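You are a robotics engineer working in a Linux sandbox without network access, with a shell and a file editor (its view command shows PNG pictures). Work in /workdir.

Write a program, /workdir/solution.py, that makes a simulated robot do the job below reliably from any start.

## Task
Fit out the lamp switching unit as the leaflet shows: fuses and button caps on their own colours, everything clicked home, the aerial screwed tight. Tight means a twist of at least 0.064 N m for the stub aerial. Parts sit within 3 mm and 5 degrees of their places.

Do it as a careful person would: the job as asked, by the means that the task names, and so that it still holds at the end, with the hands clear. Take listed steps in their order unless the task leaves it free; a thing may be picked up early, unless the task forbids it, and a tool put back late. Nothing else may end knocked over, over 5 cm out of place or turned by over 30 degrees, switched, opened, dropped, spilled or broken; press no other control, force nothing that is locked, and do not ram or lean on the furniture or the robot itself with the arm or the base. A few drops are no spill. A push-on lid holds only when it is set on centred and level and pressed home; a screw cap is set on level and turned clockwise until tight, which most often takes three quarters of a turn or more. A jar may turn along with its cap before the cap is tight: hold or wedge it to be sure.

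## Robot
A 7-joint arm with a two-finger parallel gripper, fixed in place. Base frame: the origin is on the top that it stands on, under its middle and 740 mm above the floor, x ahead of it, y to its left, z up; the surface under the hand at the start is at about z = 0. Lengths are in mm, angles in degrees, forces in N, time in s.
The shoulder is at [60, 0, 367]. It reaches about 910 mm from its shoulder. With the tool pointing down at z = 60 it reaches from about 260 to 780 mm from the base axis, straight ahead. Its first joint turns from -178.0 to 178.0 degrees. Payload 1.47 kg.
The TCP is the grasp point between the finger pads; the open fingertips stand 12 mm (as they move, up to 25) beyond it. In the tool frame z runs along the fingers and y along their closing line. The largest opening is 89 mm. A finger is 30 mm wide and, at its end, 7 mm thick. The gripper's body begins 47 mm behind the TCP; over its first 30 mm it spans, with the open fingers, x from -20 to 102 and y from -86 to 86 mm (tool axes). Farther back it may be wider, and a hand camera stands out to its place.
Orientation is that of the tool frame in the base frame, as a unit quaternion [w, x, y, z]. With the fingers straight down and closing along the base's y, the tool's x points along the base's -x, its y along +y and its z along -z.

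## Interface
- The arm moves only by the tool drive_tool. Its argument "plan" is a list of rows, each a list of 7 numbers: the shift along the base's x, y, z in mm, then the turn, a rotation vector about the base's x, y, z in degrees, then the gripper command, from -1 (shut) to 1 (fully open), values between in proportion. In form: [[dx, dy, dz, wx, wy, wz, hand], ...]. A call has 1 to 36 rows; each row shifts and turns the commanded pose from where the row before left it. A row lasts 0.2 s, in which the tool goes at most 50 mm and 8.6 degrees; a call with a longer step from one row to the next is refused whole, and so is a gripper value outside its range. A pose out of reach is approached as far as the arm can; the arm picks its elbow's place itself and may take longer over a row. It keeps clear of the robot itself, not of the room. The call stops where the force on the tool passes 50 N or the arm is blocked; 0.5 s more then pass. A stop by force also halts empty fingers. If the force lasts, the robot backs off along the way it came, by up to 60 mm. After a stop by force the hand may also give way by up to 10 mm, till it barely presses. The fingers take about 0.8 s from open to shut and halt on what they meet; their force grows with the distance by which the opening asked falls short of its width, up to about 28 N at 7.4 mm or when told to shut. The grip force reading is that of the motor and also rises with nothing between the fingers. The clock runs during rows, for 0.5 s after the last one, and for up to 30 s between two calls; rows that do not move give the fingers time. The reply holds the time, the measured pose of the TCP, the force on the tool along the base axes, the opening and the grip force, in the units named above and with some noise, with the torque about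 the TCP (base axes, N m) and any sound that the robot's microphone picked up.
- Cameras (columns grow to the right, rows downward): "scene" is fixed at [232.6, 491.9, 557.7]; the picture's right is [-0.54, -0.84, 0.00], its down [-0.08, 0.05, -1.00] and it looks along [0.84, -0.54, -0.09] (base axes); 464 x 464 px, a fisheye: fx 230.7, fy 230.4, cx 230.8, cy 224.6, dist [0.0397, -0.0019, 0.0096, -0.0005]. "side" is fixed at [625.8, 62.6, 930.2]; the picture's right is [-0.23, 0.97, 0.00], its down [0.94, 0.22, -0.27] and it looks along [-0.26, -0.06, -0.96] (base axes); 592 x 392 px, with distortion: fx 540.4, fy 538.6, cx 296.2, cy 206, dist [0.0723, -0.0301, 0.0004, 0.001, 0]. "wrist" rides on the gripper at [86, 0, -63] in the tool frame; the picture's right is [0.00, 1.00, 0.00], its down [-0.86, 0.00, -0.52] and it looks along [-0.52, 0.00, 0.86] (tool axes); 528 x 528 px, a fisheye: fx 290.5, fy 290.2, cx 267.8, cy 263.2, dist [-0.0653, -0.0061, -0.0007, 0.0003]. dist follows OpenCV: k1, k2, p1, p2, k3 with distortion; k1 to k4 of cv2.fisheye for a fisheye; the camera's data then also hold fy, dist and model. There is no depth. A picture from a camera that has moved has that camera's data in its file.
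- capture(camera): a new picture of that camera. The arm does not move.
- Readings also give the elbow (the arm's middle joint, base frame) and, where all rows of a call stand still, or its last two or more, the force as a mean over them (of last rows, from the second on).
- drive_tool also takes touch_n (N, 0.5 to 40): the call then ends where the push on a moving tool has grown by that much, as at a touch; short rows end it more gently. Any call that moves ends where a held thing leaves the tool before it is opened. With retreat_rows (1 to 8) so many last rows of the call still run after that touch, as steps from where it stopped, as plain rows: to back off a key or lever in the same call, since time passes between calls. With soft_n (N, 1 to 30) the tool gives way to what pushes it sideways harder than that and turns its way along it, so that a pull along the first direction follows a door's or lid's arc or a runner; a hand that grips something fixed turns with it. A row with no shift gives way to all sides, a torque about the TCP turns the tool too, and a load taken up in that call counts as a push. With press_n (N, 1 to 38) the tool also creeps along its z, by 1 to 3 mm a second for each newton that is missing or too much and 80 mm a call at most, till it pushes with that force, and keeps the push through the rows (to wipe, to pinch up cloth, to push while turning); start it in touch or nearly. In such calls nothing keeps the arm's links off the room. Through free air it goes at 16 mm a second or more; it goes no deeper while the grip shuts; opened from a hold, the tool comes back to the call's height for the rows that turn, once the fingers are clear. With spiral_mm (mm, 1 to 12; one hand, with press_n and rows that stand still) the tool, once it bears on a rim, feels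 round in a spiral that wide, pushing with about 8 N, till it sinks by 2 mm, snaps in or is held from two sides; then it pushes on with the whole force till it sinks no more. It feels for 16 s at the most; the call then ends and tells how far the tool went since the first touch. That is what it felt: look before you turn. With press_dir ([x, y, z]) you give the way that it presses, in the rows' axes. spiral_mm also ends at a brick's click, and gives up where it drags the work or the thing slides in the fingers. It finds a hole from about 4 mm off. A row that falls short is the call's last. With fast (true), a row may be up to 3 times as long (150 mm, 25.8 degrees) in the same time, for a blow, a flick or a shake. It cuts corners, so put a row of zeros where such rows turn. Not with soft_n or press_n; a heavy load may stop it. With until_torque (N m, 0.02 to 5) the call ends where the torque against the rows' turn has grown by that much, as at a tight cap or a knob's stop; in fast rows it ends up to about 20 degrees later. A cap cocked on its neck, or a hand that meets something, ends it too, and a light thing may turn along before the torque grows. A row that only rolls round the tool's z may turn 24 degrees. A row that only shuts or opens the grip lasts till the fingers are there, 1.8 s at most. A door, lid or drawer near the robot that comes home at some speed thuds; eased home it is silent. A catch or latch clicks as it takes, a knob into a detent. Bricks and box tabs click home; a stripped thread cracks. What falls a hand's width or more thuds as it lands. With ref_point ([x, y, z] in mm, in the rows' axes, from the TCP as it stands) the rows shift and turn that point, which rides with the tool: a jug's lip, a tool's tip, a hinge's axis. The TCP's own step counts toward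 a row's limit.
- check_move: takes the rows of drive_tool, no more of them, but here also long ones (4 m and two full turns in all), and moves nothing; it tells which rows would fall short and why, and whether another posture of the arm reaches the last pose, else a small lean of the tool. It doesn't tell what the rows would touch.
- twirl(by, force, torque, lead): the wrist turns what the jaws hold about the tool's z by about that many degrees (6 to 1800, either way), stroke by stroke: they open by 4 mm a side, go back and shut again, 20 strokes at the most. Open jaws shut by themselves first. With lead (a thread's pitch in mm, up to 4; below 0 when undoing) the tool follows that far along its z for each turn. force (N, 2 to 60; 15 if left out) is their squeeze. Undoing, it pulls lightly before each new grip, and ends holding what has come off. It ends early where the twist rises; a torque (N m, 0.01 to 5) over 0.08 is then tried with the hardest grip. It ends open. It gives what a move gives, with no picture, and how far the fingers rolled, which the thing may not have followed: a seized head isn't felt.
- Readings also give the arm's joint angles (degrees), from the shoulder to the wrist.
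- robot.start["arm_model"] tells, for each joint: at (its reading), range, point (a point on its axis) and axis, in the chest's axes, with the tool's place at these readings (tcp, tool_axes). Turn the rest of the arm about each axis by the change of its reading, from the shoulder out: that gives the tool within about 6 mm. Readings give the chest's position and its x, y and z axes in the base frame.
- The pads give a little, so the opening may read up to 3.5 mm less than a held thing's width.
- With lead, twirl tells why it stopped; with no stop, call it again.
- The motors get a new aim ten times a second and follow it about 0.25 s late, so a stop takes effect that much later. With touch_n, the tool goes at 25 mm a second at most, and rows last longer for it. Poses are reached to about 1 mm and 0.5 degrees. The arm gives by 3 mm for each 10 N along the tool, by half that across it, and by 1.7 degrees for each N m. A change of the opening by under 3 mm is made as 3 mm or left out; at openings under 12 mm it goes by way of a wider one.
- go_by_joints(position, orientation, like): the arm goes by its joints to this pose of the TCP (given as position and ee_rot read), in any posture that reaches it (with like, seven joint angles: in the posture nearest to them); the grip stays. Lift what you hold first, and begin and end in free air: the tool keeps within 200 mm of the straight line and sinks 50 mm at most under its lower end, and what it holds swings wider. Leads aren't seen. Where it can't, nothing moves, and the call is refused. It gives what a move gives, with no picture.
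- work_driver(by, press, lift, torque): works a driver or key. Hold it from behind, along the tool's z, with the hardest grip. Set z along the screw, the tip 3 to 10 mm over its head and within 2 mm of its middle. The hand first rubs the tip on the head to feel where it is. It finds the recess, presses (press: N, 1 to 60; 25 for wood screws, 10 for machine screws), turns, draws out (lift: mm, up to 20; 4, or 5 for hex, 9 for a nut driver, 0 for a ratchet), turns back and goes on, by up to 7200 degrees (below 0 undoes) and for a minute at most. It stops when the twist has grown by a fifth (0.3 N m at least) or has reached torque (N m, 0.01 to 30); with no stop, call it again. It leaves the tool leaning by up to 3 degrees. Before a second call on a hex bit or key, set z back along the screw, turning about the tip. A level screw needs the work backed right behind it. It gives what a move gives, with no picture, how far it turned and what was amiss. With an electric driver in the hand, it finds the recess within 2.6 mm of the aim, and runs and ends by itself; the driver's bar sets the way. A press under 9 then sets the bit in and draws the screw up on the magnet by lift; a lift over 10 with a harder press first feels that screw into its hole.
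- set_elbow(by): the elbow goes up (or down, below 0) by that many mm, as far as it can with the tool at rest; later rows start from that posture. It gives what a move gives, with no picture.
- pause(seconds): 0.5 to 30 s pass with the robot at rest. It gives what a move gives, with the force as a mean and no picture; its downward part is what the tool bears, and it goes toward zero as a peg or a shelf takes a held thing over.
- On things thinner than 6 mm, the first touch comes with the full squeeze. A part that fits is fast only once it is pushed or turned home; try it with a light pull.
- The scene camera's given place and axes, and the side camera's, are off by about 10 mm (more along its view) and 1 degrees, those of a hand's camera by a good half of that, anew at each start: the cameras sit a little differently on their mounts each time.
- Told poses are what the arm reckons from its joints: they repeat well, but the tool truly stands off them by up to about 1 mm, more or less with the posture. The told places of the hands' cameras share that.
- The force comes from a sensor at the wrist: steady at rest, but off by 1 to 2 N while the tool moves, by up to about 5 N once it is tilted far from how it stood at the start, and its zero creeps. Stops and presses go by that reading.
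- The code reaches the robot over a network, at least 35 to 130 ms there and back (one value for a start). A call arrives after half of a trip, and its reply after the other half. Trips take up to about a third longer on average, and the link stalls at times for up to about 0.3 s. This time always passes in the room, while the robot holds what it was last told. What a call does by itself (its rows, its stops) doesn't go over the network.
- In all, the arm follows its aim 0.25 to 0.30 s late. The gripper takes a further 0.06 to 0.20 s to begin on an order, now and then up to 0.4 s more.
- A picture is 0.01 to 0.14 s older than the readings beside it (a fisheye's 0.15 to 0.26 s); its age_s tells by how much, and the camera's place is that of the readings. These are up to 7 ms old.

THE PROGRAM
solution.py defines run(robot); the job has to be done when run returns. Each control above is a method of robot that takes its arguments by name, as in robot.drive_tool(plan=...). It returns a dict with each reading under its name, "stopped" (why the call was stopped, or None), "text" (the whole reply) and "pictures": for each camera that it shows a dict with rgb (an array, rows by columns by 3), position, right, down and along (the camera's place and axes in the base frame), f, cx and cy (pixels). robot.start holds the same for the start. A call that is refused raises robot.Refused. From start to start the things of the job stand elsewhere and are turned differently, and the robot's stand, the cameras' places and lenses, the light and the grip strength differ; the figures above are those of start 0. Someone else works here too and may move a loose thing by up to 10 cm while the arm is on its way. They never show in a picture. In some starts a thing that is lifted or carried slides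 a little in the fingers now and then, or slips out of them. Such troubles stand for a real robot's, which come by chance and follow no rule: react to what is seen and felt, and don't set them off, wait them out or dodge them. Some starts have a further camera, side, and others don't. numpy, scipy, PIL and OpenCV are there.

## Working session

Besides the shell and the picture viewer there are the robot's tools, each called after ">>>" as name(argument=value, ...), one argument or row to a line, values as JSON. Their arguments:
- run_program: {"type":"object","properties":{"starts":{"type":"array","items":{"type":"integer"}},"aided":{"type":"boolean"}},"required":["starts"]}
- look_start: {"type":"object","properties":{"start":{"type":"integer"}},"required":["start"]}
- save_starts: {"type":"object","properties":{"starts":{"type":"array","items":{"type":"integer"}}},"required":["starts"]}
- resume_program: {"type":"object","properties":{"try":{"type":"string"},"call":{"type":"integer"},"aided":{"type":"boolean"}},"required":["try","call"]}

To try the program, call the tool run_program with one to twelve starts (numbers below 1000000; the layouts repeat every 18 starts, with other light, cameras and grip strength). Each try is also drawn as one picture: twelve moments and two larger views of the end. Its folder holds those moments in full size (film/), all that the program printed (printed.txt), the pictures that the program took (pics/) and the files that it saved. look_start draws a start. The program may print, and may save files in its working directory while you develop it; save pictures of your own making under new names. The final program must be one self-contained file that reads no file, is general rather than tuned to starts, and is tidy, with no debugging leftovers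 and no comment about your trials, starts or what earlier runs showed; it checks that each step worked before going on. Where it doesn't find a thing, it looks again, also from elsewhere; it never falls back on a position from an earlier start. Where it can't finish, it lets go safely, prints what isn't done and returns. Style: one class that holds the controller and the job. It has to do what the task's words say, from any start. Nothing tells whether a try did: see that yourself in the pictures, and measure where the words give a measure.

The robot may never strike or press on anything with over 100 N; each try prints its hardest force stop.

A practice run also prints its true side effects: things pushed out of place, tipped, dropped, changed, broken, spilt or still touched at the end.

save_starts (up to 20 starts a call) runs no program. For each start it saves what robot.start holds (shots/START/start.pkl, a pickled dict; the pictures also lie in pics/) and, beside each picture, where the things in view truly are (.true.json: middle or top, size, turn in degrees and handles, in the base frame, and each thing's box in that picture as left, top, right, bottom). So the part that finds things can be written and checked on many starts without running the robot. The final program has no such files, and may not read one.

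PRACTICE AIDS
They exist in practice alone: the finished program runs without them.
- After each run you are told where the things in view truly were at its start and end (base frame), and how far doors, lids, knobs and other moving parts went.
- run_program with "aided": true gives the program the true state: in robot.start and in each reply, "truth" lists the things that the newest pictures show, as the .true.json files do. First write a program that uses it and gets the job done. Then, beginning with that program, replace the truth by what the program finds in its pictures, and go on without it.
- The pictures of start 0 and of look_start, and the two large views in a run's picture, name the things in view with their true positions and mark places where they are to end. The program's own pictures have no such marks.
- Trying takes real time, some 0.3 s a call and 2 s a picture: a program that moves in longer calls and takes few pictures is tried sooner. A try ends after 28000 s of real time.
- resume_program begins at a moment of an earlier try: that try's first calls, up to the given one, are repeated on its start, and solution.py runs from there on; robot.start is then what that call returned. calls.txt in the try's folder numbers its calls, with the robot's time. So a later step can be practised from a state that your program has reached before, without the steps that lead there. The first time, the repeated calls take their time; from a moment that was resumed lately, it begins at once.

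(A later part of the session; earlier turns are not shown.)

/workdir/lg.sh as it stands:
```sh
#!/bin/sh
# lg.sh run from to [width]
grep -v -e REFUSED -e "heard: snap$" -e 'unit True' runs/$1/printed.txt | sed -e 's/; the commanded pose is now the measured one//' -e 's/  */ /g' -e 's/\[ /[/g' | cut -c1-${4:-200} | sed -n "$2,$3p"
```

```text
#1045 t1557/2024 insert brass aerial [ 272. -428.   52.] h-89 t-34 lean [ 0.4 -0.4] short 3.1 q [-68.  51.  -0.  88.  12.  74.  14.]
      push 1.1:-0.2 2.3:1.7 2.4:2.4 4.6:0.0 5.8:-0.7 5.9:5.1 5.9:5.1 6.0:7.5 side [-1.1  1. ] F [1.4 0.5]
      in: tool-mouth [-0.9  0.4 -3. ] unit z -0.4 fast False
      pic124 unit True sup0.67 agree0.32 [ 0.1 -0.6  0.1] -0.08
#1063 t1579/2058 gauge pic124 brass aerial rise 4.2 fast False ['0.65*0.67', '0.66*0.66', '0.69*0.70', '0.69*0.71', '0.59*0.62'] [('stub aerial', [272.0, -405.0, 44.0], -79.0, 0)]
      pic125 unit True sup0.88 agree0.48 [-0.1  0.4 -0.4] 0.18
#1068 t1585/2067 gauge pic125 brass aerial rise 4.3 fast False ['0.86*0.52', '0.83*0.52', '0.86*0.52', '0.86*0.52', '0.88*0.52'] [('stub aerial', [272.0, -405.0, 44.0], -79.0, 0)]
   #1073 twirl fingers rolled: 1120.0 | strokes: 7
   #1074 twirl fingers rolled: 309.0 | strokes: 4 | stopped: the twist at the wrist rose to the torque asked for
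   #1075 twirl fingers rolled: 1.0 | strokes: 2 | stopped: the twist at the wrist rose to the torque asked for
      pic126 unit True sup0.71 agree0.35 [-0.5 -1.2 -0.9] -0.44
#1078 t1710/2234 gauge pic126 brass aerial rise 1.5 fast True ['0.66*0.62', '0.65*0.63', '0.66*0.63', '0.63*0.62', '0.40*0.59'] [('stub aerial', [271.0, -405.0, 41.0], -78.0, 0)]
#1079 t1712/2236 END [('f', 1.0), ('f', 0.9), ('f', 0.7), ('c', 0.1), ('c', 0.1), ('c', 0.2), ('r', 0.1), ('r', 0.2), ('r', 0.1), ('r', 0.4), ('a', 1.5)] MB 482 cpu 120

start 9: the program ran to its end; ended at 2072 s after 1269 calls; force stops 0; side effects: none; picture: runs/035_start9/film.png
truly, at the start (base frame, mm): lamp switching unit middle [529.0, -240.0, 11.0], turned -45.0 degrees; relay middle [471.0, -44.0, 11.0], turned -151.0 degrees; relay middle [417.0, -89.0, 11.0], turned -35.0 degrees; relay middle [274.0, -21.0, 11.0], turned -5.0 degrees; purple fuse middle [499.0, -484.0, 3.0], turned 5.0 degrees; red fuse middle [711.0, -408.0, 6.0], turned 11.0 degrees; yellow fuse middle [621.0, -140.0, 3.0], turned -53.0 degrees; blue button cap middle [312.0, -131.0, 7.0], turned -141.0 degrees; white button cap middle [406.0, -346.0, 7.0], turned -4.0 degrees; orange button cap middle [282.0, 69.0, 7.0], turned -148.0 degrees; radio board middle [576.0, -552.0, 6.0], turned -97.0 degrees; stub aerial middle [784.0, -352.0, 6.0], turned -70.0 degrees
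truly, at the end (base frame, mm): lamp switching unit middle [529.0, -241.0, 11.0], turned -44.0 degrees; relay middle [576.0, -241.0, 26.0], turned 135.0 degrees; relay middle [534.0, -201.0, 26.0], turned -44.0 degrees; relay middle [493.0, -160.0, 26.0], turned -45.0 degrees; purple fuse middle [464.0, -190.0, 18.0], turned 136.0 degrees; red fuse middle [506.0, -230.0, 18.0], turned -45.0 degrees; yellow fuse middle [547.0, -271.0, 18.0], turned 136.0 degrees; blue button cap middle [439.0, -216.0, 21.0], turned -134.0 degrees; white button cap middle [480.0, -256.0, 21.0], turned 11.0 degrees; orange button cap middle [522.0, -297.0, 21.0], turned 166.0 degrees; radio board middle [401.0, -351.0, 6.0], turned 30.0 degrees; stub aerial middle [784.0, -352.0, 6.0], turned -70.0 degrees
truly, parts that move: bench meter range knob turns from 0 (shut) to 180 (open) degrees: 0 at the start, 0 to 0 on the way, 0 at the end
.2 [462.   0.  29.] h-1 t0 gap36 q [  1.  17.  -0. 143.  -0.  21.   1.]
      gap 24.1 hold-planned [-0.   0.1 -0. ] [ 0.1 -0.   0.5]
#1170 t1891/2366 put down redrad[350. 160.   6.] up[ 0. -0.  1.] m1.00 s0.00
      pic136 stock: redrad[350.2 160.    6. ] up[ 0. -0.  1.] m0.49 s0.88
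#1173 t1894/2371 FOUND redrad[350.2 160.    6. ] up[ 0. -0.  1.] m0.49 s0.88  [('radio board', [351.0, 160.0, 6.0], 120.0, 0)]
#1176 t1898/2377 pick pic137 redrad[349.8 159.9   6. ] up[ 0. -0.  1.] m0.46 s0.91 CARRY tot-0.9 [350. 160.  29.] h30 t0 gap36 q [ 27.   8.   2. 157.   0.  15.  -1.]
      gap 24.1 hold-planned [0.  0.1 0. ] [ 0.  -0.   0.9]
#1193 t1933/2420 put down redrad[ 350. -130.    6.] up[-0.  0.  1.] m1.00 s0.00
      pic139 stock: redrad[ 351.2 -129.6    6. ] up[ 0. -0.  1.] m0.47 s0.91
#1196 t1936/2425 FOUND redrad[ 351.2 -129.6    6. ] up[ 0. -0.  1.] m0.47 s0.91  [('radio board', [351.0, -130.0, 6.0], 60.0, 0)]
#1199 t1941/2433 pick pic140 redrad[ 350.9 -129.6    6. ] up[ 0. -0.  1.] m0.43 s0.93 CARRY tot-0.7 [ 354. -132.   25.] h-30 t0 gap36 q [-21.   7.  -3. 159.   2.  14.   4.]
      gap 24.1 hold-planned [-0. -0.  0.] [0.6 0.  0.9]
#1218 t1978/2478 put down redrad[ 310. -210.    6.] up[-0.  0.  1.] m1.00 s0.00
      pic142 stock: redrad[ 310.6 -209.1    6. ] up[ 0. -0.  1.] m0.44 s0.92
#1221 t1981/2483 FOUND redrad[ 310.6 -209.1    6. ] up[ 0. -0.  1.] m0.44 s0.92  [('radio board', [311.0, -210.0, 6.0], 60.0, 0)]
#1224 t1985/2489 pick pic143 redrad[ 310.4 -209.     6. ] up[ 0. -0.  1.] m0.44 s0.88 CARRY tot-0.8 [ 310. -209.   29.] h-30 t0 gap36 q [-37.   7.  -2. 158.   2.  14. -11.]
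      gap 24.1 hold-planned [0. 0. 0.] [-0.6  0.   0. ]
#1245 t2027/2535 put down redrad[500. 120.   6.] up[0. 0. 1.] m1.00 s0.00
      pic145 stock: redrad[500.2 120.4   6. ] up[ 0. -0.  1.] m0.41 s0.92
#1248 t2030/2538 FOUND redrad[500.2 120.4   6. ] up[ 0. -0.  1.] m0.41 s0.92  [('radio board', [501.0, 120.0, 6.0], 90.0, 0)]
#1251 t2034/2543 pick pic146 redrad[500.3 120.5   6. ] up[ 0. -0.  1.] m0.46 s0.93 CARRY tot-1.3 [500. 121.  29.] h-0 t0 gap36 q [ 15.  23.   0. 132.   0.  25.  15.]
      gap 24.1 hold-planned [0.  0.1 0. ] [ 0.2  0.  -0.2]
#1268 t2070/2586 put down redrad[ 400. -350.    6.] up[-0. -0.  1.] m1.00 s0.00
Not done: the red radio is not fitted
Not done: the brass aerial is not fitted
#1269 t2072/2588 END [('f', 0.5), ('f', 0.4), ('f', 0.5), ('c', 0.2), ('c', -0.0), ('c', 0.2), ('r', 1.0), ('r', 0.9), ('r', -0.6), ('r', None), ('a', None)] MB 416 cpu 249

start 14: the program ran to its end; ended at 1312 s after 795 calls; force stops 0; side effects: none; picture: runs/035_start14/film.png
truly, at the start (base frame, mm): lamp switching unit middle [391.0, 194.0, 11.0], turned -137.0 degrees; relay middle [678.0, 324.0, 11.0], turned -116.0 degrees; relay middle [333.0, 437.0, 11.0], turned -83.0 degrees; relay middle [589.0, 257.0, 11.0], turned 95.0 degrees; purple fuse middle [202.0, 214.0, 3.0], turned 140.0 degrees; red fuse middle [153.0, 0.0, 3.0], turned -159.0 degrees; yellow fuse middle [364.0, -134.0, 3.0], turned -38.0 degrees; blue button cap middle [575.0, 355.0, 7.0], turned 50.0 degrees; white button cap middle [369.0, 377.0, 7.0], turned 43.0 degrees; orange button cap middle [664.0, 442.0, 7.0], turned 149.0 degrees; radio board middle [293.0, -25.0, 6.0], turned -51.0 degrees; stub aerial middle [397.0, 16.0, 6.0], turned 59.0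 degrees; leaflet middle [600.0, -1.0, 133.0], turned -126.0 degrees
truly, at the end (base frame, mm): lamp switching unit middle [392.0, 193.0, 11.0], turned -137.0 degrees; relay middle [389.0, 147.0, 26.0], turned -136.0 degrees; relay middle [473.0, 226.0, 26.0], turned 43.0 degrees; relay middle [431.0, 187.0, 26.0], turned 43.0 degrees; purple fuse middle [445.0, 256.0, 19.0], turned 43.0 degrees; red fuse middle [403.0, 216.0, 18.0], turned -137.0 degrees; yellow fuse middle [361.0, 177.0, 18.0], turned 43.0 degrees; blue button cap middle [420.0, 282.0, 21.0], turned 47.0 degrees; white button cap middle [378.0, 243.0, 21.0], turned 26.0 degrees; orange button cap middle [336.0, 203.0, 21.0], turned 156.0 degrees; radio board middle [311.0, 151.0, 14.0], turned -136.0 degrees; stub aerial middle [359.0, 100.0, 41.0], turned -72.0 degrees; leaflet middle [600.0, -1.0, 133.0], turned -126.0 degrees
truly, parts that move: bench meter range knob turns from 0 (shut) to 180 (open) degrees: 0 at the start, 0 to 0 on the way, 0 at the end; solder station heat knob turns from 0 (shut) to 270 (open) degrees: 0 at the start, 0 to 0 on the way, 0 at the end
', [397.0, 16.0, 6.0], 59.0, 94)]
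#710 t1069/1355 pick pic82 braaer[395.5  15.9   6. ] up[-0.   1.  -0.1] m0.52 s0.73 CARRY tot1.7 [392.  10.  29.] h59 t0 gap25 q [ -1.   8.   2. 157.  -2.  15. -57.]
      gap 14.1 hold-planned [ 0.   0.1 -0. ] [ 0.   0.  -0.3]
#730 t1109/1403 put down braaer[300. 330.   7.] up[-0.  1.  0.] m1.00 s0.00
      pic84 stock: braaer[298.4 322.6   6. ] up[-0.   1.  -0.1] m0.58 s0.84
#734 t1116/1409 FOUND braaer[298.4 322.6   6. ] up[-0.   1.  -0.1] m0.58 s0.84  [('stub aerial', [299.0, 324.0, 6.0], -97.0, 94)]
#740 t1127/1421 pick pic85 braaer[298.4 323.5   6. ] up[-0.   1.  -0.1] m0.59 s0.74 direct tot5.5 [294. 324.  28.] h-4 t57 gap25 q [ 36.  38.  49. 143. -97.  83. 166.]
      gap 12.9 hold-planned [-0.  -0.2 -0. ] [-0.4  0.   0.1]
      pic86 unit True sup0.66 agree0.33 [-0.5  0.7  0.1] 0.15
      pic87 unit True sup0.63 agree0.31 [ 0.  -0.2  0.1] 0.07
      inhand sup0.50 shift [ 0.4 -0.2] True mid [358.8 100.   56.8] moved [-0.   0.  -0.1] [('stub aerial', [359.0, 100.0, 56.0], -72.0, 1)]
#759 t1157/1453 insert brass aerial [380.  93.  51.] h-17 t-37 lean [ 0.3 -0.5] short 3.1 q [  7.  32.   1. 125.  16.  58.  11.]
      push 1.6:-0.2 2.9:0.9 5.2:-0.4 6.6:-1.5 6.7:3.4 6.7:5.9 6.6:6.0 6.7:8.9 side [-0.8 -0.4] F [ 0.9 -0. ]
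      in: tool-mouth [-0.4 -0.  -3.4] unit z -0.3 fast False
      pic88 unit True sup0.65 agree0.31 [ 0.  -0.  -0.1] 0.09
#778 t1181/1495 gauge pic88 brass aerial rise 4.4 fast False ['0.64*0.67', '0.67*0.66', '0.65*0.67', '0.65*0.68', '0.61*0.62'] [('stub aerial', [359.0, 100.0, 44.0], -72.0, 0)]
      pic89 unit True sup0.78 agree0.42 [ 1.4 -1.1 -0.2] -0.13
#783 t1187/1503 gauge pic89 brass aerial rise 3.8 fast False ['0.81*0.57', '0.79*0.57', '0.74*0.57', '0.76*0.57', '0.77*0.57'] [('stub aerial', [359.0, 100.0, 44.0], -72.0, 0)]
   #788 twirl fingers rolled: 1100.0 | strokes: 7
   #789 twirl fingers rolled: 311.0 | strokes: 4 | stopped: the twist at the wrist rose to the torque asked for
   #790 twirl fingers rolled: 2.0 | strokes: 2 | stopped: the twist at the wrist rose to the torque asked for
      pic90 unit True sup0.75 agree0.46 [-1.3  0.7  0.2] -0.15
#793 t1310/1667 gauge pic90 brass aerial rise 2.1 fast True ['0.83*0.52', '0.84*0.52', '0.80*0.53', '0.69*0.54', '0.74*0.54'] [('stub aerial', [359.0, 100.0, 41.0], -72.0, 0)]
#794 t1312/1669 END [('f', 1.4), ('f', -0.1), ('f', 0.4), ('c', -0.0), ('c', -0.0), ('c', 0.5), ('r', 0.0), ('r', -0.7), ('r', 0.6), ('r', -0.0), ('a', 2.1)] MB 469 cpu 88

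start 17: the program ran to its end; ended at 2534 s after 1613 calls; force stops 0; side effects: none; picture: runs/035_start17/film.png
truly, at the start (base frame, mm): lamp switching unit middle [472.0, -314.0, 11.0], turned 55.0 degrees; relay middle [497.0, -43.0, 11.0], turned 34.0 degrees; relay middle [394.0, -150.0, 11.0], turned 21.0 degrees; relay middle [421.0, 30.0, 11.0], turned 160.0 degrees; purple fuse middle [760.0, -439.0, 3.0], turned 88.0 degrees; red fuse middle [649.0, -459.0, 3.0], turned 41.0 degrees; yellow fuse middle [645.0, -366.0, 3.0], turned 164.0 degrees; blue button cap middle [279.0, -133.0, 7.0], turned -19.0 degrees; white button cap middle [430.0, -91.0, 7.0], turned -33.0 degrees; orange button cap middle [358.0, 134.0, 7.0], turned -44.0 degrees; radio board middle [603.0, -157.0, 6.0], turned -99.0 degrees; stub aerial middle [671.0, -199.0, 6.0], turned 38.0 degrees
truly, at the end (base frame, mm): lamp switching unit middle [471.0, -315.0, 11.0], turned 56.0 degrees; relay middle [398.0, -364.0, 26.0], turned 56.0 degrees; relay middle [464.0, -268.0, 26.0], turned -124.0 degrees; relay middle [432.0, -317.0, 26.0], turned -124.0 degrees; purple fuse middle [432.0, -387.0, 18.0], turned 56.0 degrees; red fuse middle [465.0, -339.0, 18.0], turned 56.0 degrees; yellow fuse middle [498.0, -292.0, 18.0], turned -124.0 degrees; blue button cap middle [462.0, -408.0, 21.0], turned -52.0 degrees; white button cap middle [495.0, -360.0, 21.0], turned -46.0 degrees; orange button cap middle [527.0, -312.0, 21.0], turned -108.0 degrees; radio board middle [541.0, -256.0, 14.0], turned 56.0 degrees; stub aerial middle [483.0, -217.0, 41.0], turned -31.0 degrees; leaflet middle [757.0, 15.0, 133.0], turned -31.0 degrees
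truly, parts that move: bench meter range knob turns from 0 (shut) to 180 (open) degrees: 0 at the start, 0 to 0 on the way, 0 at the end
152 braaer[ 670.6 -198.     6. ] up[-0.   1.  -0.1] m0.49 s0.65 CARRY tot1.9 [ 675. -194.   28.] h37 t-12 gap25 q [-14.  58.   0.  66. -11.  63. -47.]
      gap 12.8 hold-planned [ 0. -0.  0.] [ 0.6 -0.  -0.4]
#1550 t2336/3038 put down braaer[ 340. -220.    7.] up[-0.  1. -0.] m1.00 s0.00
      pic154 stock: braaer[ 341.4 -220.4    6. ] up[ 0.   1.  -0.1] m0.51 s0.67
#1553 t2339/3042 FOUND braaer[ 341.4 -220.4    6. ] up[ 0.   1.  -0.1] m0.51 s0.67  [('stub aerial', [344.0, -221.0, 6.0], -17.0, 94)]
#1557 t2348/3053 pick pic155 braaer[ 344.  -220.4    6. ] up[ 0.   1.  -0.1] m0.59 s0.69 direct tot3.3 [ 344. -225.   28.] h88 t57 gap25 q [ -82.   50.   25.  102.   11.   81. -151.]
      gap 12.8 hold-planned [-0.   0.1 -0. ] [0.  0.  0.4]
      pic156 unit True sup0.64 agree0.32 [-0.2 -0.1 -0.1] -0.16
      pic157 unit True sup0.52 agree0.36 [ 0.2 -0.1  0.3] -0.03
      inhand sup0.67 shift [-0.2  1.8] True mid [ 483.2 -216.7   55.9] moved [ 0.1 -0.   1.3] [('stub aerial', [483.0, -217.0, 57.0], -31.0, 0)]
#1574 t2376/3084 insert brass aerial [ 505. -224.   50.] h-20 t-37 lean [-0.2  0.6] short 3.1 q [-25.  59.  -0.  73.  -3.  85.  -4.]
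      push 1.4:0.1 2.3:0.0 4.4:-0.1 5.4:0.1 6.6:-1.1 6.7:5.0 6.7:3.9 6.7:6.4 6.7:8.6 side [ 0.2 -0.6] F [0.5 0.6]
      in: tool-mouth [ 0.4 -0.1 -3.7] unit z 0.2 fast False
      pic158 unit True sup0.64 agree0.32 [-0.3  0.5  0.4] 0.16
#1595 t2402/3120 gauge pic158 brass aerial rise 9.2 fast False ['0.48*0.74', '0.52*0.74', '0.53*0.74', '0.49*0.75', '0.59*0.73'] [('stub aerial', [484.0, -216.0, 44.0], -31.0, 0)]
      pic159 unit True sup0.82 agree0.39 [0.1 0.6 0. ] 0.20
#1600 t2408/3126 gauge pic159 brass aerial rise 4.2 fast False ['0.79*0.60', '0.82*0.60', '0.82*0.60', '0.82*0.61', '0.81*0.61'] [('stub aerial', [484.0, -216.0, 44.0], -31.0, 0)]
   #1605 twirl fingers rolled: 1090.0 | strokes: 7
   #1606 twirl fingers rolled: 310.0 | strokes: 4 | stopped: the twist at the wrist rose to the torque asked for
   #1607 twirl fingers rolled: 1.0 | strokes: 2 | stopped: the twist at the wrist rose to the torque asked for
      pic160 unit True sup0.73 agree0.42 [-0.  -0.3 -0.9] 0.21
#1610 t2532/3284 gauge pic160 brass aerial rise 2.9 fast True ['0.77*0.63', '0.76*0.63', '0.78*0.63', '0.78*0.63', '0.59*0.63'] [('stub aerial', [483.0, -217.0, 41.0], -31.0, 0)]
#1611 t2534/3286 END [('f', -0.2), ('f', 0.6), ('f', 1.0), ('c', -0.2), ('c', 0.2), ('c', -0.1), ('r', 0.1), ('r', -0.9), ('r', 0.1), ('r', 0.5), ('a', 2.9)] MB 456 cpu 162

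start 43: the program ran to its end; ended at 2045 s after 1234 calls; force stops 1, the hardest at 50 N; side effects: none; picture: runs/035_start43/film.png
truly, at the start (base frame, mm): lamp switching unit middle [442.0, -335.0, 11.0], turned 44.0 degrees; relay middle [317.0, -279.0, 11.0], turned -55.0 degrees; relay middle [203.0, 13.0, 11.0], turned -98.0 degrees; relay middle [260.0, -199.0, 11.0], turned 168.0 degrees; purple fuse middle [638.0, -542.0, 3.0], turned -180.0 degrees; red fuse middle [725.0, -441.0, 5.0], turned 79.0 degrees; yellow fuse middle [692.0, -328.0, 3.0], turned 99.0 degrees; blue button cap middle [417.0, -152.0, 7.0], turned -118.0 degrees; white button cap middle [534.0, 33.0, 7.0], turned 39.0 degrees; orange button cap middle [332.0, -76.0, 7.0], turned 9.0 degrees; radio board middle [656.0, -300.0, 6.0], turned -47.0 degrees; stub aerial middle [732.0, -379.0, 6.0], turned -27.0 degrees; leaflet middle [729.0, -161.0, 133.0], turned -50.0 degrees
truly, at the end (base frame, mm): lamp switching unit middle [442.0, -335.0, 11.0], turned 44.0 degrees; relay middle [317.0, -279.0, 11.0], turned -55.0 degrees; relay middle [203.0, 13.0, 11.0], turned -98.0 degrees; relay middle [260.0, -199.0, 11.0], turned 168.0 degrees; purple fuse middle [681.0, -592.0, 3.0], turned 138.0 degrees; red fuse middle [725.0, -441.0, 5.0], turned 79.0 degrees; yellow fuse middle [472.0, -318.0, 17.0], turned 44.0 degrees; blue button cap middle [417.0, -152.0, 7.0], turned -118.0 degrees; white button cap middle [534.0, 33.0, 7.0], turned 39.0 degrees; orange button cap middle [332.0, -76.0, 7.0], turned 9.0 degrees; radio board middle [656.0, -300.0, 6.0], turned -47.0 degrees; stub aerial middle [732.0, -379.0, 6.0], turned -27.0 degrees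; leaflet middle [729.0, -161.0, 133.0], turned -50.0 degrees
truly, parts that move: bench meter range knob turns from 0 (shut) to 180 (open) degrees: 0 at the start, 0 to 0 on the way, 0 at the end
-0.1 -0.1 -9.2] unit z -0.2 fast False
      pic299 unit True sup0.71 agree0.47 [-0.2 -0.1 -0.2] -0.10
#1164 t1952/2431 gauge pic299 yellow fuse rise 0.6 fast False ['0.79*0.77', '0.79*0.77', '0.66*0.64', '0.58*0.58', '0.58*0.56', '0.51*0.36'] [('yellow fuse', [473.0, -318.0, 18.0], 44.0, 2)]
#1164 t1952/2431 PRESS yellow fuse
      pic300 unit True sup0.83 agree0.50 [-0.3  0.6  0.1] 0.24
#1168 t1958/2438 gauge pic300 yellow fuse rise 0.8 fast False ['0.95*0.57', '0.95*0.57', '0.95*0.57', '0.89*0.57', '0.22*0.41', '0.31*0.24'] [('yellow fuse', [473.0, -318.0, 18.0], 44.0, 2)]
      push 1.3:-0.1 3.2:-0.2 4.1:-0.2 6.3:-0.5 7.3:0.3 8.2:0.3 10.5:0.4 11.3:0.0 12.0:2.5 12.1:4.3 12.2:5.8 12.4:7.4 12.4:7.4 12.9:9.4 13.0:10.8 13.1:12.7 13.0:14.6 13.2:16.6 13.2:17.8 13.2:17.8 13.3:19.7 13.5:21.7 13.6:23.3 13.6:23.2 13.8:24.1 side [-0.6 -4.4] F [-1.2  3.4]
      pic301 unit True sup0.84 agree0.49 [-0.5 -0.5  0.3] -0.03
#1199 t1999/2484 gauge pic301 yellow fuse rise 1.1 fast False ['0.86*0.39', '0.89*0.39', '0.87*0.39', '0.96*0.38', '0.22*0.26', '0.28*0.19'] [('yellow fuse', [472.0, -318.0, 17.0], 44.0, 2)]
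#1199 t1999/2484 PRESS yellow fuse
      pic302 unit True sup0.83 agree0.50 [ 0.3  0.3 -0.2] 0.01
#1202 t2002/2488 gauge pic302 yellow fuse rise 1.0 fast False ['1.00*0.51', '1.00*0.50', '1.00*0.51', '1.00*0.51', '0.24*0.37', '0.24*0.24'] [('yellow fuse', [472.0, -318.0, 17.0], 44.0, 2)]
      push 1.2:0.1 2.6:-0.1 4.8:-0.2 5.6:-0.2 6.8:-0.1 8.9:0.1 9.8:0.3 10.9:0.0 12.4:1.3 12.5:3.0 12.6:4.9 12.6:6.7 12.6:8.0 12.6:10.1 12.5:12.3 12.9:13.3 13.0:15.0 13.0:15.1 13.1:17.0 13.1:18.3 13.2:20.0 13.3:21.9 13.4:23.5 13.4:23.5 13.3:25.3 side [-0.4 -4.2] F [-1.1  4.5]
      pic303 unit True sup0.83 agree0.49 [-0.3 -0.1  0.2] -0.01
#1233 t2043/2531 gauge pic303 yellow fuse rise 1.0 fast False ['1.00*0.34', '1.00*0.34', '1.00*0.34', '1.00*0.34', '0.21*0.25', '0.26*0.19'] [('yellow fuse', [472.0, -318.0, 17.0], 44.0, 2)]
Not done: the purple fuse is not fitted
Not done: the red fuse is not fitted
Not done: the blue cap is not fitted
Not done: the white cap is not fitted
Not done: the orange cap is not fitted
Not done: the blue relay is not fitted
Not done: the blue relay is not fitted
Not done: the blue relay is not fitted
Not done: the red radio is not fitted
Not done: the brass aerial is not fitted
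#1234 t2045/2533 END [('f', None), ('f', None), ('f', 1.0), ('c', None), ('c', None), ('c', None), ('r', None), ('r', None), ('r', None), ('r', None), ('a', None)] MB 498 cpu 404

start 39: the program ran to its end; ended at 708 s after 407 calls; force stops 0; side effects: none; picture: runs/035_start39/film.png
truly, at the start (base frame, mm): lamp switching unit middle [437.0, -227.0, 11.0], turned -48.0 degrees; relay middle [117.0, -167.0, 11.0], turned -58.0 degrees; relay middle [214.0, -14.0, 11.0], turned -133.0 degrees; relay middle [213.0, -180.0, 11.0], turned -15.0 degrees; purple fuse middle [707.0, -506.0, 3.0], turned 104.0 degrees; red fuse middle [648.0, -331.0, 3.0], turned -62.0 degrees; yellow fuse middle [475.0, -453.0, 3.0], turned 58.0 degrees; blue button cap middle [337.0, 57.0, 7.0], turned 153.0 degrees; white button cap middle [282.0, -261.0, 7.0], turned 69.0 degrees; orange button cap middle [280.0, -44.0, 7.0], turned -72.0 degrees; radio board middle [487.0, -587.0, 6.0], turned 5.0 degrees; stub aerial middle [607.0, -359.0, 6.0], turned -32.0 degrees; leaflet middle [653.0, -112.0, 133.0], turned -43.0 degrees
truly, at the end (base frame, mm): lamp switching unit middle [437.0, -227.0, 11.0], turned -48.0 degrees; relay middle [117.0, -167.0, 11.0], turned -58.0 degrees; relay middle [214.0, -14.0, 11.0], turned -133.0 degrees; relay middle [213.0, -180.0, 11.0], turned -15.0 degrees; purple fuse middle [707.0, -506.0, 3.0], turned 104.0 degrees; red fuse middle [415.0, -215.0, 18.0], turned 132.0 degrees; yellow fuse middle [453.0, -258.0, 17.0], turned 131.0 degrees; blue button cap middle [337.0, 57.0, 7.0], turned 153.0 degrees; white button cap middle [282.0, -261.0, 7.0], turned 69.0 degrees; orange button cap middle [280.0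, -44.0, 7.0], turned -72.0 degrees; radio board middle [487.0, -587.0, 6.0], turned 5.0 degrees; stub aerial middle [607.0, -359.0, 6.0], turned -32.0 degrees; bench meter range knob middle [1003.0, -539.0, 50.0], turned to 0.0 degrees (shut 0.0, open 180.0); leaflet middle [653.0, -112.0, 133.0], turned -43.0 degrees; bench meter middle [1050.0, -406.0, 45.0], turned -45.0 degrees
truly, parts that move: bench meter range knob turns from 0 (shut) to 180 (open) degrees: 0 at the start, 0 to 0 on the way, 0 at the end
 705.6 -506.2    2.5] up[ 0.  1. -0.] m0.49 s0.80 | whicap[ 677.7 -490.7   10. ] up[-0.  1. -0.] m0.48 s0.25
#382 t662/891 FOUND purfus[ 705.6 -506.2    2.5] up[ 0.  1. -0.] m0.49 s0.80  [('purple fuse', [707.0, -506.0, 3.0], 104.0, 90)]
purple fuse: the arm has no clear way to it
      pic97 unit True sup0.82 agree0.58 [0.4 0.6 0.6] 0.02
#385 t668/902 follow unit True [ 438.7 -227.2  -48.5]
      pic98 stock: purfus[ 705.6 -506.4    2.5] up[ 0.  1. -0.] m0.50 s0.74 | whicap[ 673.8 -494.1   10. ] up[-0.  1. -0.] m0.50 s0.24
#388 t672/907 FOUND purfus[ 705.6 -506.4    2.5] up[ 0.  1. -0.] m0.50 s0.74  [('purple fuse', [707.0, -506.0, 3.0], 104.0, 90)]
purple fuse: the arm has no clear way to it
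      pic99 unit True sup0.82 agree0.58 [-0.4 -0.4 -0.4] 0.03
#391 t678/917 follow unit True [ 438.1 -227.2  -48.5]
      pic100 stock: purfus[ 705.6 -506.6    2.5] up[0. 1. 0.] m0.52 s0.81 | whicap[ 677.5 -490.9   10. ] up[-0.  1. -0.] m0.49 s0.24
#394 t683/923 FOUND purfus[ 705.6 -506.6    2.5] up[0. 1. 0.] m0.52 s0.81  [('purple fuse', [707.0, -506.0, 3.0], 104.0, 90)]
purple fuse: the arm has no clear way to it
      pic101 unit True sup0.81 agree0.58 [-0.8 -0.6  0. ] 0.03
#397 t690/931 follow unit True [ 437.2 -227.   -48.4]
      pic102 stock: purfus[ 705.8 -505.9    2.5] up[ 0.  1. -0.] m0.50 s0.78 | whicap[ 677.9 -490.5   10. ] up[-0.  1. -0.] m0.49 s0.25
#400 t694/936 FOUND purfus[ 705.8 -505.9    2.5] up[ 0.  1. -0.] m0.50 s0.78  [('purple fuse', [707.0, -506.0, 3.0], 104.0, 90)]
purple fuse: the arm has no clear way to it
      pic103 unit True sup0.84 agree0.58 [ 1.   0.7 -0.3] -0.08
#403 t700/946 follow unit True [ 438.4 -227.3  -48.5]
      pic104 stock: purfus[ 705.9 -506.2    2.5] up[ 0.  1. -0.] m0.51 s0.80 | whicap[ 677.8 -490.6   10. ] up[-0.  1. -0.] m0.50 s0.25
#406 t704/951 FOUND purfus[ 705.9 -506.2    2.5] up[ 0.  1. -0.] m0.51 s0.80  [('purple fuse', [707.0, -506.0, 3.0], 104.0, 90)]
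purple fuse: the arm has no clear way to it
Not done: the purple fuse is not fitted
Not done: the blue cap is not fitted
Not done: the white cap is not fitted
Not done: the orange cap is not fitted
Not done: the blue relay is not fitted
Not done: the blue relay is not fitted
Not done: the blue relay is not fitted
Not done: the red radio is not fitted
Not done: the brass aerial is not fitted
#407 t708/956 END [('f', None), ('f', 0.1), ('f', 0.3), ('c', None), ('c', None), ('c', None), ('r', None), ('r', None), ('r', None), ('r', None), ('a', None)] MB 394 cpu 164

start 38: the program ran to its end; ended at 1067 s after 569 calls; force stops 0; side effects: none; picture: runs/035_start38/film.png
truly, at the start (base frame, mm): lamp switching unit middle [352.0, -267.0, 11.0], turned -130.0 degrees; relay middle [354.0, 97.0, 11.0], turned -40.0 degrees; relay middle [274.0, -98.0, 11.0], turned -170.0 degrees; relay middle [219.0, -4.0, 11.0], turned 35.0 degrees; purple fuse middle [510.0, -366.0, 3.0], turned 26.0 degrees; red fuse middle [484.0, -305.0, 3.0], turned 18.0 degrees; yellow fuse middle [696.0, -337.0, 3.0], turned 80.0 degrees; blue button cap middle [160.0, -145.0, 7.0], turned 170.0 degrees; white button cap middle [295.0, 18.0, 7.0], turned 59.0 degrees; orange button cap middle [343.0, -19.0, 7.0], turned -120.0 degrees; radio board middle [516.0, -482.0, 6.0], turned -84.0 degrees; stub aerial middle [572.0, -304.0, 6.0], turned 152.0 degrees
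truly, at the end (base frame, mm): lamp switching unit middle [352.0, -267.0, 11.0], turned -130.0 degrees; relay middle [354.0, 97.0, 11.0], turned -40.0 degrees; relay middle [274.0, -98.0, 11.0], turned -170.0 degrees; relay middle [219.0, -4.0, 11.0], turned 35.0 degrees; purple fuse middle [399.0, -199.0, 18.0], turned 50.0 degrees; red fuse middle [361.0, -243.0, 18.0], turned 49.0 degrees; yellow fuse middle [324.0, -287.0, 18.0], turned 49.0 degrees; blue button cap middle [113.0, -93.0, 7.0], turned -164.0 degrees; white button cap middle [334.0, -219.0, 21.0], turned 14.0 degrees; orange button cap middle [296.0, -264.0, 21.0], turned -161.0 degrees; radio board middle [516.0, -482.0, 6.0], turned -84.0 degrees; stub aerial middle [572.0, -304.0, 6.0], turned 152.0 degrees; leaflet middle [619.0, -53.0, 133.0], turned -56.0 degrees
truly, parts that move: bench meter range knob turns from 0 (shut) to 180 (open) degrees: 0 at the start, 0 to 0 on the way, 0 at the end
e [ 353.9 -267.6 -130.5]
      pic116 stock: blucap[115.1 -94.8   6.5] up[ 0. -0.  1.] m0.57 s0.76
#549 t1006/1465 FOUND blucap[115.1 -94.8   6.5] up[ 0. -0.  1.] m0.57 s0.76  [('blue button cap', [113.0, -93.0, 7.0], -164.0, 0)]
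blue cap: the arm has no clear way to it
      pic117 unit True sup0.80 agree0.54 [ 0.1 -1.   0.4] -0.02
#551 t1016/1478 follow unit True [ 353.1 -267.  -130.6]
      pic118 stock: blucap[114.8 -94.8   6.5] up[-0.  0.  1.] m0.51 s0.79
#553 t1018/1481 FOUND blucap[114.8 -94.8   6.5] up[-0.  0.  1.] m0.51 s0.79  [('blue button cap', [113.0, -93.0, 7.0], -164.0, 0)]
blue cap: the arm has no clear way to it
      pic119 unit True sup0.79 agree0.54 [-0.3  0.6  0.2] 0.00
#555 t1029/1500 follow unit True [ 353.7 -267.2 -130.5]
      pic120 stock: blucap[114.1 -94.4   6.5] up[ 0. -0.  1.] m0.52 s0.76
#557 t1030/1504 FOUND blucap[114.1 -94.4   6.5] up[ 0. -0.  1.] m0.52 s0.76  [('blue button cap', [113.0, -93.0, 7.0], -164.0, 0)]
blue cap: the arm has no clear way to it
      pic121 unit True sup0.79 agree0.55 [ 0.4  0.1 -0.5] 0.05
#559 t1041/1522 follow unit True [ 353.5 -267.6 -130.5]
      pic122 stock: blucap[113.7 -93.2   6.5] up[-0. -0.  1.] m0.50 s0.80
#561 t1043/1527 FOUND blucap[113.7 -93.2   6.5] up[-0. -0.  1.] m0.50 s0.80  [('blue button cap', [113.0, -93.0, 7.0], -164.0, 0)]
blue cap: the arm has no clear way to it
      pic123 unit True sup0.81 agree0.54 [ 0.2 -0.8  0.3] -0.02
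#563 t1054/1545 follow unit True [ 352.8 -267.2 -130.5]
      pic124 stock: blucap[113.6 -94.2   6.5] up[0. 0. 1.] m0.46 s0.69
#565 t1056/1549 FOUND blucap[113.6 -94.2   6.5] up[0. 0. 1.] m0.46 s0.69  [('blue button cap', [113.0, -93.0, 7.0], -164.0, 0)]
blue cap: the arm has no clear way to it
      pic125 unit True sup0.81 agree0.54 [-0.4  0.8 -0.2] -0.01
#567 t1064/1565 follow unit True [ 353.7 -267.4 -130.5]
      pic126 stock: blucap[115.7 -96.    6.5] up[-0. -0.  1.] m0.55 s0.74
#569 t1067/1569 FOUND blucap[115.7 -96.    6.5] up[-0. -0.  1.] m0.55 s0.74  [('blue button cap', [113.0, -93.0, 7.0], -164.0, 0)]
blue cap: the arm has no clear way to it
Not done: the blue cap is not fitted
Not done: the blue relay is not fitted
Not done: the blue relay is not fitted
Not done: the blue relay is not fitted
Not done: the red radio is not fitted
Not done: the brass aerial is not fitted
#569 t1067/1577 END [('f', 0.7), ('f', 0.5), ('f', 0.5), ('c', None), ('c', 0.6), ('c', 0.2), ('r', None), ('r', None), ('r', None), ('r', None), ('a', None)] MB 407 cpu 372

start 48: the program ran to its end; ended at 1190 s after 752 calls; force stops 0; side effects: none; picture: runs/035_start48/film.png
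truly, at the start (base frame, mm): lamp switching unit middle [354.0, -257.0, 11.0], turned -47.0 degrees; relay middle [218.0, -37.0, 11.0], turned 18.0 degrees; relay middle [161.0, -256.0, 11.0], turned 73.0 degrees; relay middle [296.0, -57.0, 11.0], turned -101.0 degrees; purple fuse middle [506.0, -498.0, 3.0], turned 110.0 degrees; red fuse middle [253.0, -327.0, 3.0], turned 7.0 degrees; yellow fuse middle [459.0, -560.0, 3.0], turned 49.0 degrees; blue button cap middle [446.0, -427.0, 7.0], turned 46.0 degrees; white button cap middle [252.0, 0.0, 7.0], turned -6.0 degrees; orange button cap middle [78.0, -336.0, 7.0], turned 124.0 degrees; radio board middle [187.0, -357.0, 6.0], turned -57.0 degrees; stub aerial middle [365.0, -551.0, 6.0], turned 53.0 degrees
truly, at the end (base frame, mm): lamp switching unit middle [355.0, -257.0, 11.0], turned -47.0 degrees; relay middle [400.0, -261.0, 26.0], turned 133.0 degrees; relay middle [322.0, -175.0, 26.0], turned 133.0 degrees; relay middle [361.0, -218.0, 26.0], turned 133.0 degrees; purple fuse middle [292.0, -203.0, 18.0], turned 133.0 degrees; red fuse middle [332.0, -246.0, 18.0], turned 133.0 degrees; yellow fuse middle [371.0, -288.0, 18.0], turned 133.0 degrees; blue button cap middle [266.0, -228.0, 21.0], turned 42.0 degrees; white button cap middle [305.0, -270.0, 21.0], turned -29.0 degrees; orange button cap middle [345.0, -313.0, 21.0], turned 162.0 degrees; radio board middle [396.0, -338.0, 14.0], turned -47.0 degrees; stub aerial middle [447.0, -291.0, 41.0], turned -59.0 degrees; leaflet middle [544.0, -103.0, 133.0], turned -48.0 degrees
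truly, parts that move: bench meter range knob turns from 0 (shut) to 180 (open) degrees: 0 at the start, 0 to 0 on the way, 0 at the end
 -0.1] F [-6.3 -0.6]
      in: tool-mouth [-0.5  0.3 -5.6] unit z -0.5 fast True
      pic69 unit True sup0.78 agree0.45 [0.3 0.2 0.4] -0.04
#690 t989/1301 gauge pic69 red radio rise 0.2 fast True ['0.88*0.78', '0.88*0.78', '0.88*0.78', '0.88*0.78'] [('radio board', [396.0, -338.0, 14.0], -47.0, 0)]
      pic70 stock: braaer[ 364.9 -550.2    6. ] up[-0.   1.  -0.1] m0.57 s0.77
#693 t993/1306 FOUND braaer[ 364.9 -550.2    6. ] up[-0.   1.  -0.1] m0.57 s0.77  [('stub aerial', [365.0, -551.0, 6.0], 53.0, 94)]
#697 t1002/1317 pick pic71 braaer[ 365.5 -550.6    6. ] up[-0.   1.  -0.1] m0.58 s0.66 direct tot2.6 [ 368. -547.   28.] h-127 t57 gap25 q [-42.  52.   1.  93. -73.  62. 139.]
      gap 12.9 hold-planned [ 0.  -0.2 -0. ] [-0.4 -0.   0.7]
      pic72 unit True sup0.62 agree0.28 [0.8 0.4 0.3] -0.29
      pic73 unit True sup0.56 agree0.26 [ 0.  -0.3  0. ] -0.04
      inhand sup0.78 shift [-0.2 -0.1] True mid [ 448.6 -291.7   56.8] moved [-0.   0.  -0.1] [('stub aerial', [449.0, -291.0, 56.0], -59.0, 0)]
#714 t1030/1339 insert brass aerial [ 464. -308.   52.] h-47 t-37 lean [-0.6 -0. ] short 3.1 q [-40.  61.   0.  69.   4.  86.   6.]
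      push 0.9:0.1 2.2:0.1 3.0:3.0 3.3:4.8 3.6:4.4 6.9:-0.4 7.0:3.1 7.0:4.6 6.9:4.5 6.9:5.3 6.9:8.0 side [-0.9 -1.2] F [-2.3 -0.7]
      in: tool-mouth [-0.7 -0.1 -4. ] unit z 0.2 fast False
      pic74 unit True sup0.61 agree0.24 [-0.1 -0.  -0.3] 0.11
#737 t1059/1384 gauge pic74 brass aerial rise 4.4 fast False ['0.59*0.71', '0.58*0.71', '0.63*0.76', '0.63*0.76', '0.65*0.76'] [('stub aerial', [448.0, -291.0, 44.0], -59.0, 0)]
      pic75 unit True sup0.76 agree0.43 [-0.9  0.4 -0.8] 0.51
#742 t1065/1392 gauge pic75 brass aerial rise 4.0 fast False ['0.50*0.61', '0.51*0.61', '0.49*0.60', '0.48*0.61', '0.42*0.61'] [('stub aerial', [448.0, -291.0, 44.0], -59.0, 0)]
   #746 twirl fingers rolled: 1090.0 | strokes: 7
   #747 twirl fingers rolled: 309.0 | strokes: 4 | stopped: the twist at the wrist rose to the torque asked for
   #748 twirl fingers rolled: 0.0 | strokes: 2 | stopped: the twist at the wrist rose to the torque asked for
      pic76 unit True sup0.79 agree0.41 [0.9 0.4 1.8] -0.21
#751 t1188/1557 gauge pic76 brass aerial rise 1.4 fast True ['0.76*0.62', '0.76*0.62', '0.76*0.62', '0.77*0.62', '0.42*0.60'] [('stub aerial', [447.0, -291.0, 41.0], -59.0, 0)]
#752 t1190/1559 END [('f', 0.5), ('f', 0.4), ('f', 0.3), ('c', 0.1), ('c', -0.2), ('c', 0.1), ('r', 0.3), ('r', -0.5), ('r', -0.0), ('r', 0.2), ('a', 1.4)] MB 467 cpu 65
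```

```bash
cd /workdir
for s in 4 5 6 9 14 17 43 39 38 48; do echo "== $s"; grep -E "^[a-z]+ [a-z]+: |^Looking|stopped: (?!the twist)" runs/035_start$s/printed.txt | sort | uniq -c | sort -rn | head -12; grep -c REFUSED runs/035_start$s/printed.txt; grep -c POSTURE runs/035_start$s/printed.txt; done; ./lg.sh 035_start39 1 14 260
```

```text
== 4
      6 blue relay: the place to put it down is taken
      2 blue relay: the arm has no clear way to it
      1 brass aerial: the fingers did not close on it
1
0
== 5
      7 blue relay: it is not to be found
      6 blue relay: the hand was held up on its way
      3 blue relay: it does not go into its socket
      1 yellow fuse: it slipped out of the fingers
      1 red fuse: the place to put it down is taken
      1 red fuse: the hand was held up on its way
      1 red fuse: the fingers did not close on it
      1 red fuse: it slipped out of the fingers
      1 purple fuse: the fingers did not close on it
      1 purple fuse: it slipped out of the fingers
      1 blue relay: it is not where it was
      1 blue relay: it is not in its socket
0
1
== 6
      5 blue cap: the fingers did not close on it
      1 red fuse: the place to put it down is taken
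      1 blue cap: it slipped out of the fingers
      1 blue cap: it is not in its socket
4
0
== 9
      2 red fuse: the fingers did not close on it
      1 red fuse: it slipped out of the fingers
      1 purple fuse: the fingers did not close on it
      1 purple fuse: it has shifted in the fingers
0
0
== 14
      1 yellow fuse: it slipped out of the fingers
      1 red fuse: it slipped out of the fingers
1
1
== 17
      1 red fuse: the fingers did not close on it
      1 red fuse: it is not where it was
      1 red fuse: it is not in its socket
      1 purple fuse: the fingers did not close on it
      1 purple fuse: it slipped out of the fingers
      1 purple fuse: it is not in its socket
      1 blue relay: the unit is not where it was
2
0
== 43
     40 red fuse: the arm has no clear way to it
     33 purple fuse: the arm has no clear way to it
      7 purple fuse: the fingers did not close on it
      3 yellow fuse: the fingers did not close on it
      3 yellow fuse: it is not in its socket
      2 yellow fuse: it slipped out of the fingers
      1 yellow fuse: it is not to be found
      1 yellow fuse: it has shifted in the fingers
0
0
== 39
     40 purple fuse: the arm has no clear way to it
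      1 yellow fuse: it slipped out of the fingers
0
0
== 38
     39 blue cap: the arm has no clear way to it
      1 blue cap: the fingers did not close on it
0
0
== 48
0
0
#14 t19/45 survey 6 unit [439.5 -226.9 -48.8] leaflet [655.4 -117. -44. ]
#26 t46/81 study (('purple', 'red', 'yellow'), ('blue', 'white', 'orange')) mount [-2.12, -1.77, -2.49, 0.17, 0.47, -0.56] unit [437.9 -227.3 0.1 -0.1 0. -48.4] leaflet [653.5 -113.5 -42.7]
 racrac[613.1 -428.5 6.5] up[-0. 0. 1.] m0.40 s0.32 | blurel[213.8 -180.6 10.5] up[0. 1. -0.] m0.33 s0.88 | braaer[608.3 -359.8 6. ] up[0. 1. -0.1] m0.53 s0.80 | whicap[281.9 -261.5 6.5] up[0. 0. 1.] m0.67 s0.80 | blurel[214.5 -14.3 10.5] up[-0. 1. -0.] m0.36 
 pic11 stock: whicap[674.3 -488. 10. ] up[0. 1. -0.] m0.66 s0.64 | purfus[705.4 -505.8 2.6] up[-0. 1. 0.] m0.50 s0.85
#30 t57/91 FOUND purfus[705.4 -505.8 2.6] up[-0. 1. 0.] m0.50 s0.85 [('purple fuse', [707.0, -506.0, 3.0], 104.0, 90)]
purple fuse: the arm has no clear way to it
 pic13 stock: purfus[705.7 -506.1 2.5] up[0. 1. -0.] m0.49 s0.75 | whicap[677.9 -490.4 10. ] up[-0. 1. -0.] m0.48 s0.25
#35 t66/104 FOUND purfus[705.7 -506.1 2.5] up[0. 1. -0.] m0.49 s0.75 [('purple fuse', [707.0, -506.0, 3.0], 104.0, 90)]
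purple fuse: the arm has no clear way to it
 pic15 stock: purfus[705.5 -506.2 2.5] up[0. 1. -0.] m0.50 s0.78 | whicap[677.3 -491.3 10. ] up[0. 1. -0.] m0.49 s0.22
#41 t76/119 FOUND purfus[705.5 -506.2 2.5] up[0. 1. -0.] m0.50 s0.78 [('purple fuse', [707.0, -506.0, 3.0], 104.0, 90)]
purple fuse: the arm has no clear way to it
 pic17 stock: purfus[706.1 -506.6 2.5] up[0. 1. 0.] m0.50 s0.81 | whicap[673.7 -494. 10. ] up[-0. 1. -0.] m0.50 s0.23
#47 t87/133 FOUND purfus[706.1 -506.6 2.5] up[0. 1. 0.] m0.50 s0.81 [('purple fuse', [707.0, -506.0, 3.0], 104.0, 90)]grep: warning: ? at start of expression
grep: warning: ? at start of expression
grep: warning: ? at start of expression
grep: warning: ? at start of expression
grep: warning: ? at start of expression
grep: warning: ? at start of expression
grep: warning: ? at start of expression
grep: warning: ? at start of expression
grep: warning: ? at start of expression
grep: warning: ? at start of expression
```

```bash
cd /workdir; grep -n -E "blue cap|blucap" runs/035_start38/printed.txt | cut -c1-220 | head -14; grep -n "stopped" runs/035_start38/printed.txt | grep -v -e "a touch" -e "push on" | cut -c1-200 | head; ls runs/035_start38/ | head -50
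```

```text
3:      racrac[ 644.6 -391.2    6.5] up[-0.  0.  1.] m0.33 s0.46 | blurel[275.  -99.2  10.5] up[0. 1. 0.] m0.36 s0.91 | blurel[353.6  96.9  10.5] up[ 0.  1. -0.] m0.46 s0.85 | braaer[ 571.8 -304.4    6. ] up[-0.   1.  -0
64:      pic37 stock: blurel[272.8 -99.6  10.5] up[ 0.  1. -0.] m0.44 s0.72 | blucap[ 159.8 -146.4    6.5] up[-0.  0.  1.] m0.67 s0.88
65:#308 t460/590 FOUND blucap[ 159.8 -146.4    6.5] up[-0.  0.  1.] m0.67 s0.88  [('blue button cap', [160.0, -145.0, 7.0], 170.0, 0)]
66:#311 t466/599 pick pic38 blucap[ 159.6 -145.7    6.5] up[-0. -0.  1.] m0.70 s0.92 direct tot3.4 [ 164. -150.   29.] h-43 t-15 gap32 q [-48.  -6.  -5. 172.  -7.  29.  -3.]
67:blue cap: the fingers did not close on it
70:      pic40 stock: blurel[274.4 -99.5  10.5] up[-0.  1.  0.] m0.41 s0.72 | blucap[115.4 -94.7   6.5] up[-0.  0.  1.] m0.44 s0.79
71:      pic41 stock: blucap[113.6 -93.5   6.5] up[-0.  0.  1.] m0.55 s0.73
72:#330 t493/632 FOUND blucap[113.6 -93.5   6.5] up[-0.  0.  1.] m0.55 s0.73  [('blue button cap', [113.0, -93.0, 7.0], -164.0, 0)]
73:blue cap: the arm has no clear way to it
76:      pic43 stock: blucap[112.9 -93.1   6.5] up[-0.  0.  1.] m0.55 s0.74
77:#334 t504/651 FOUND blucap[112.9 -93.1   6.5] up[-0.  0.  1.] m0.55 s0.74  [('blue button cap', [113.0, -93.0, 7.0], -164.0, 0)]
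78:blue cap: the arm has no clear way to it
81:      pic45 stock: blucap[115.1 -95.3   6.5] up[ 0. -0.  1.] m0.60 s0.77
82:#338 t516/671 FOUND blucap[115.1 -95.3   6.5] up[ 0. -0.  1.] m0.60 s0.77  [('blue button cap', [113.0, -93.0, 7.0], -164.0, 0)]
calls.txt
film
film.png
hops.pkl
pics
printed.txt
shots.pkl
solution.py
state_104.pkl
state_124.pkl
state_132.pkl
state_150.pkl
state_190.pkl
state_206.pkl
state_215.pkl
state_22.pkl
state_233.pkl
state_270.pkl
state_303.pkl
state_325.pkl
state_332.pkl
state_336.pkl
state_340.pkl
state_344.pkl
state_348.pkl
state_352.pkl
state_356.pkl
state_360.pkl
state_364.pkl
state_368.pkl
state_372.pkl
state_376.pkl
state_380.pkl
state_384.pkl
state_388.pkl
state_39.pkl
state_392.pkl
state_396.pkl
state_400.pkl
state_402.pkl
state_420.pkl
state_448.pkl
state_462.pkl
state_48.pkl
state_490.pkl
state_495.pkl
state_499.pkl
state_503.pkl
state_507.pkl
state_511.pkl
```

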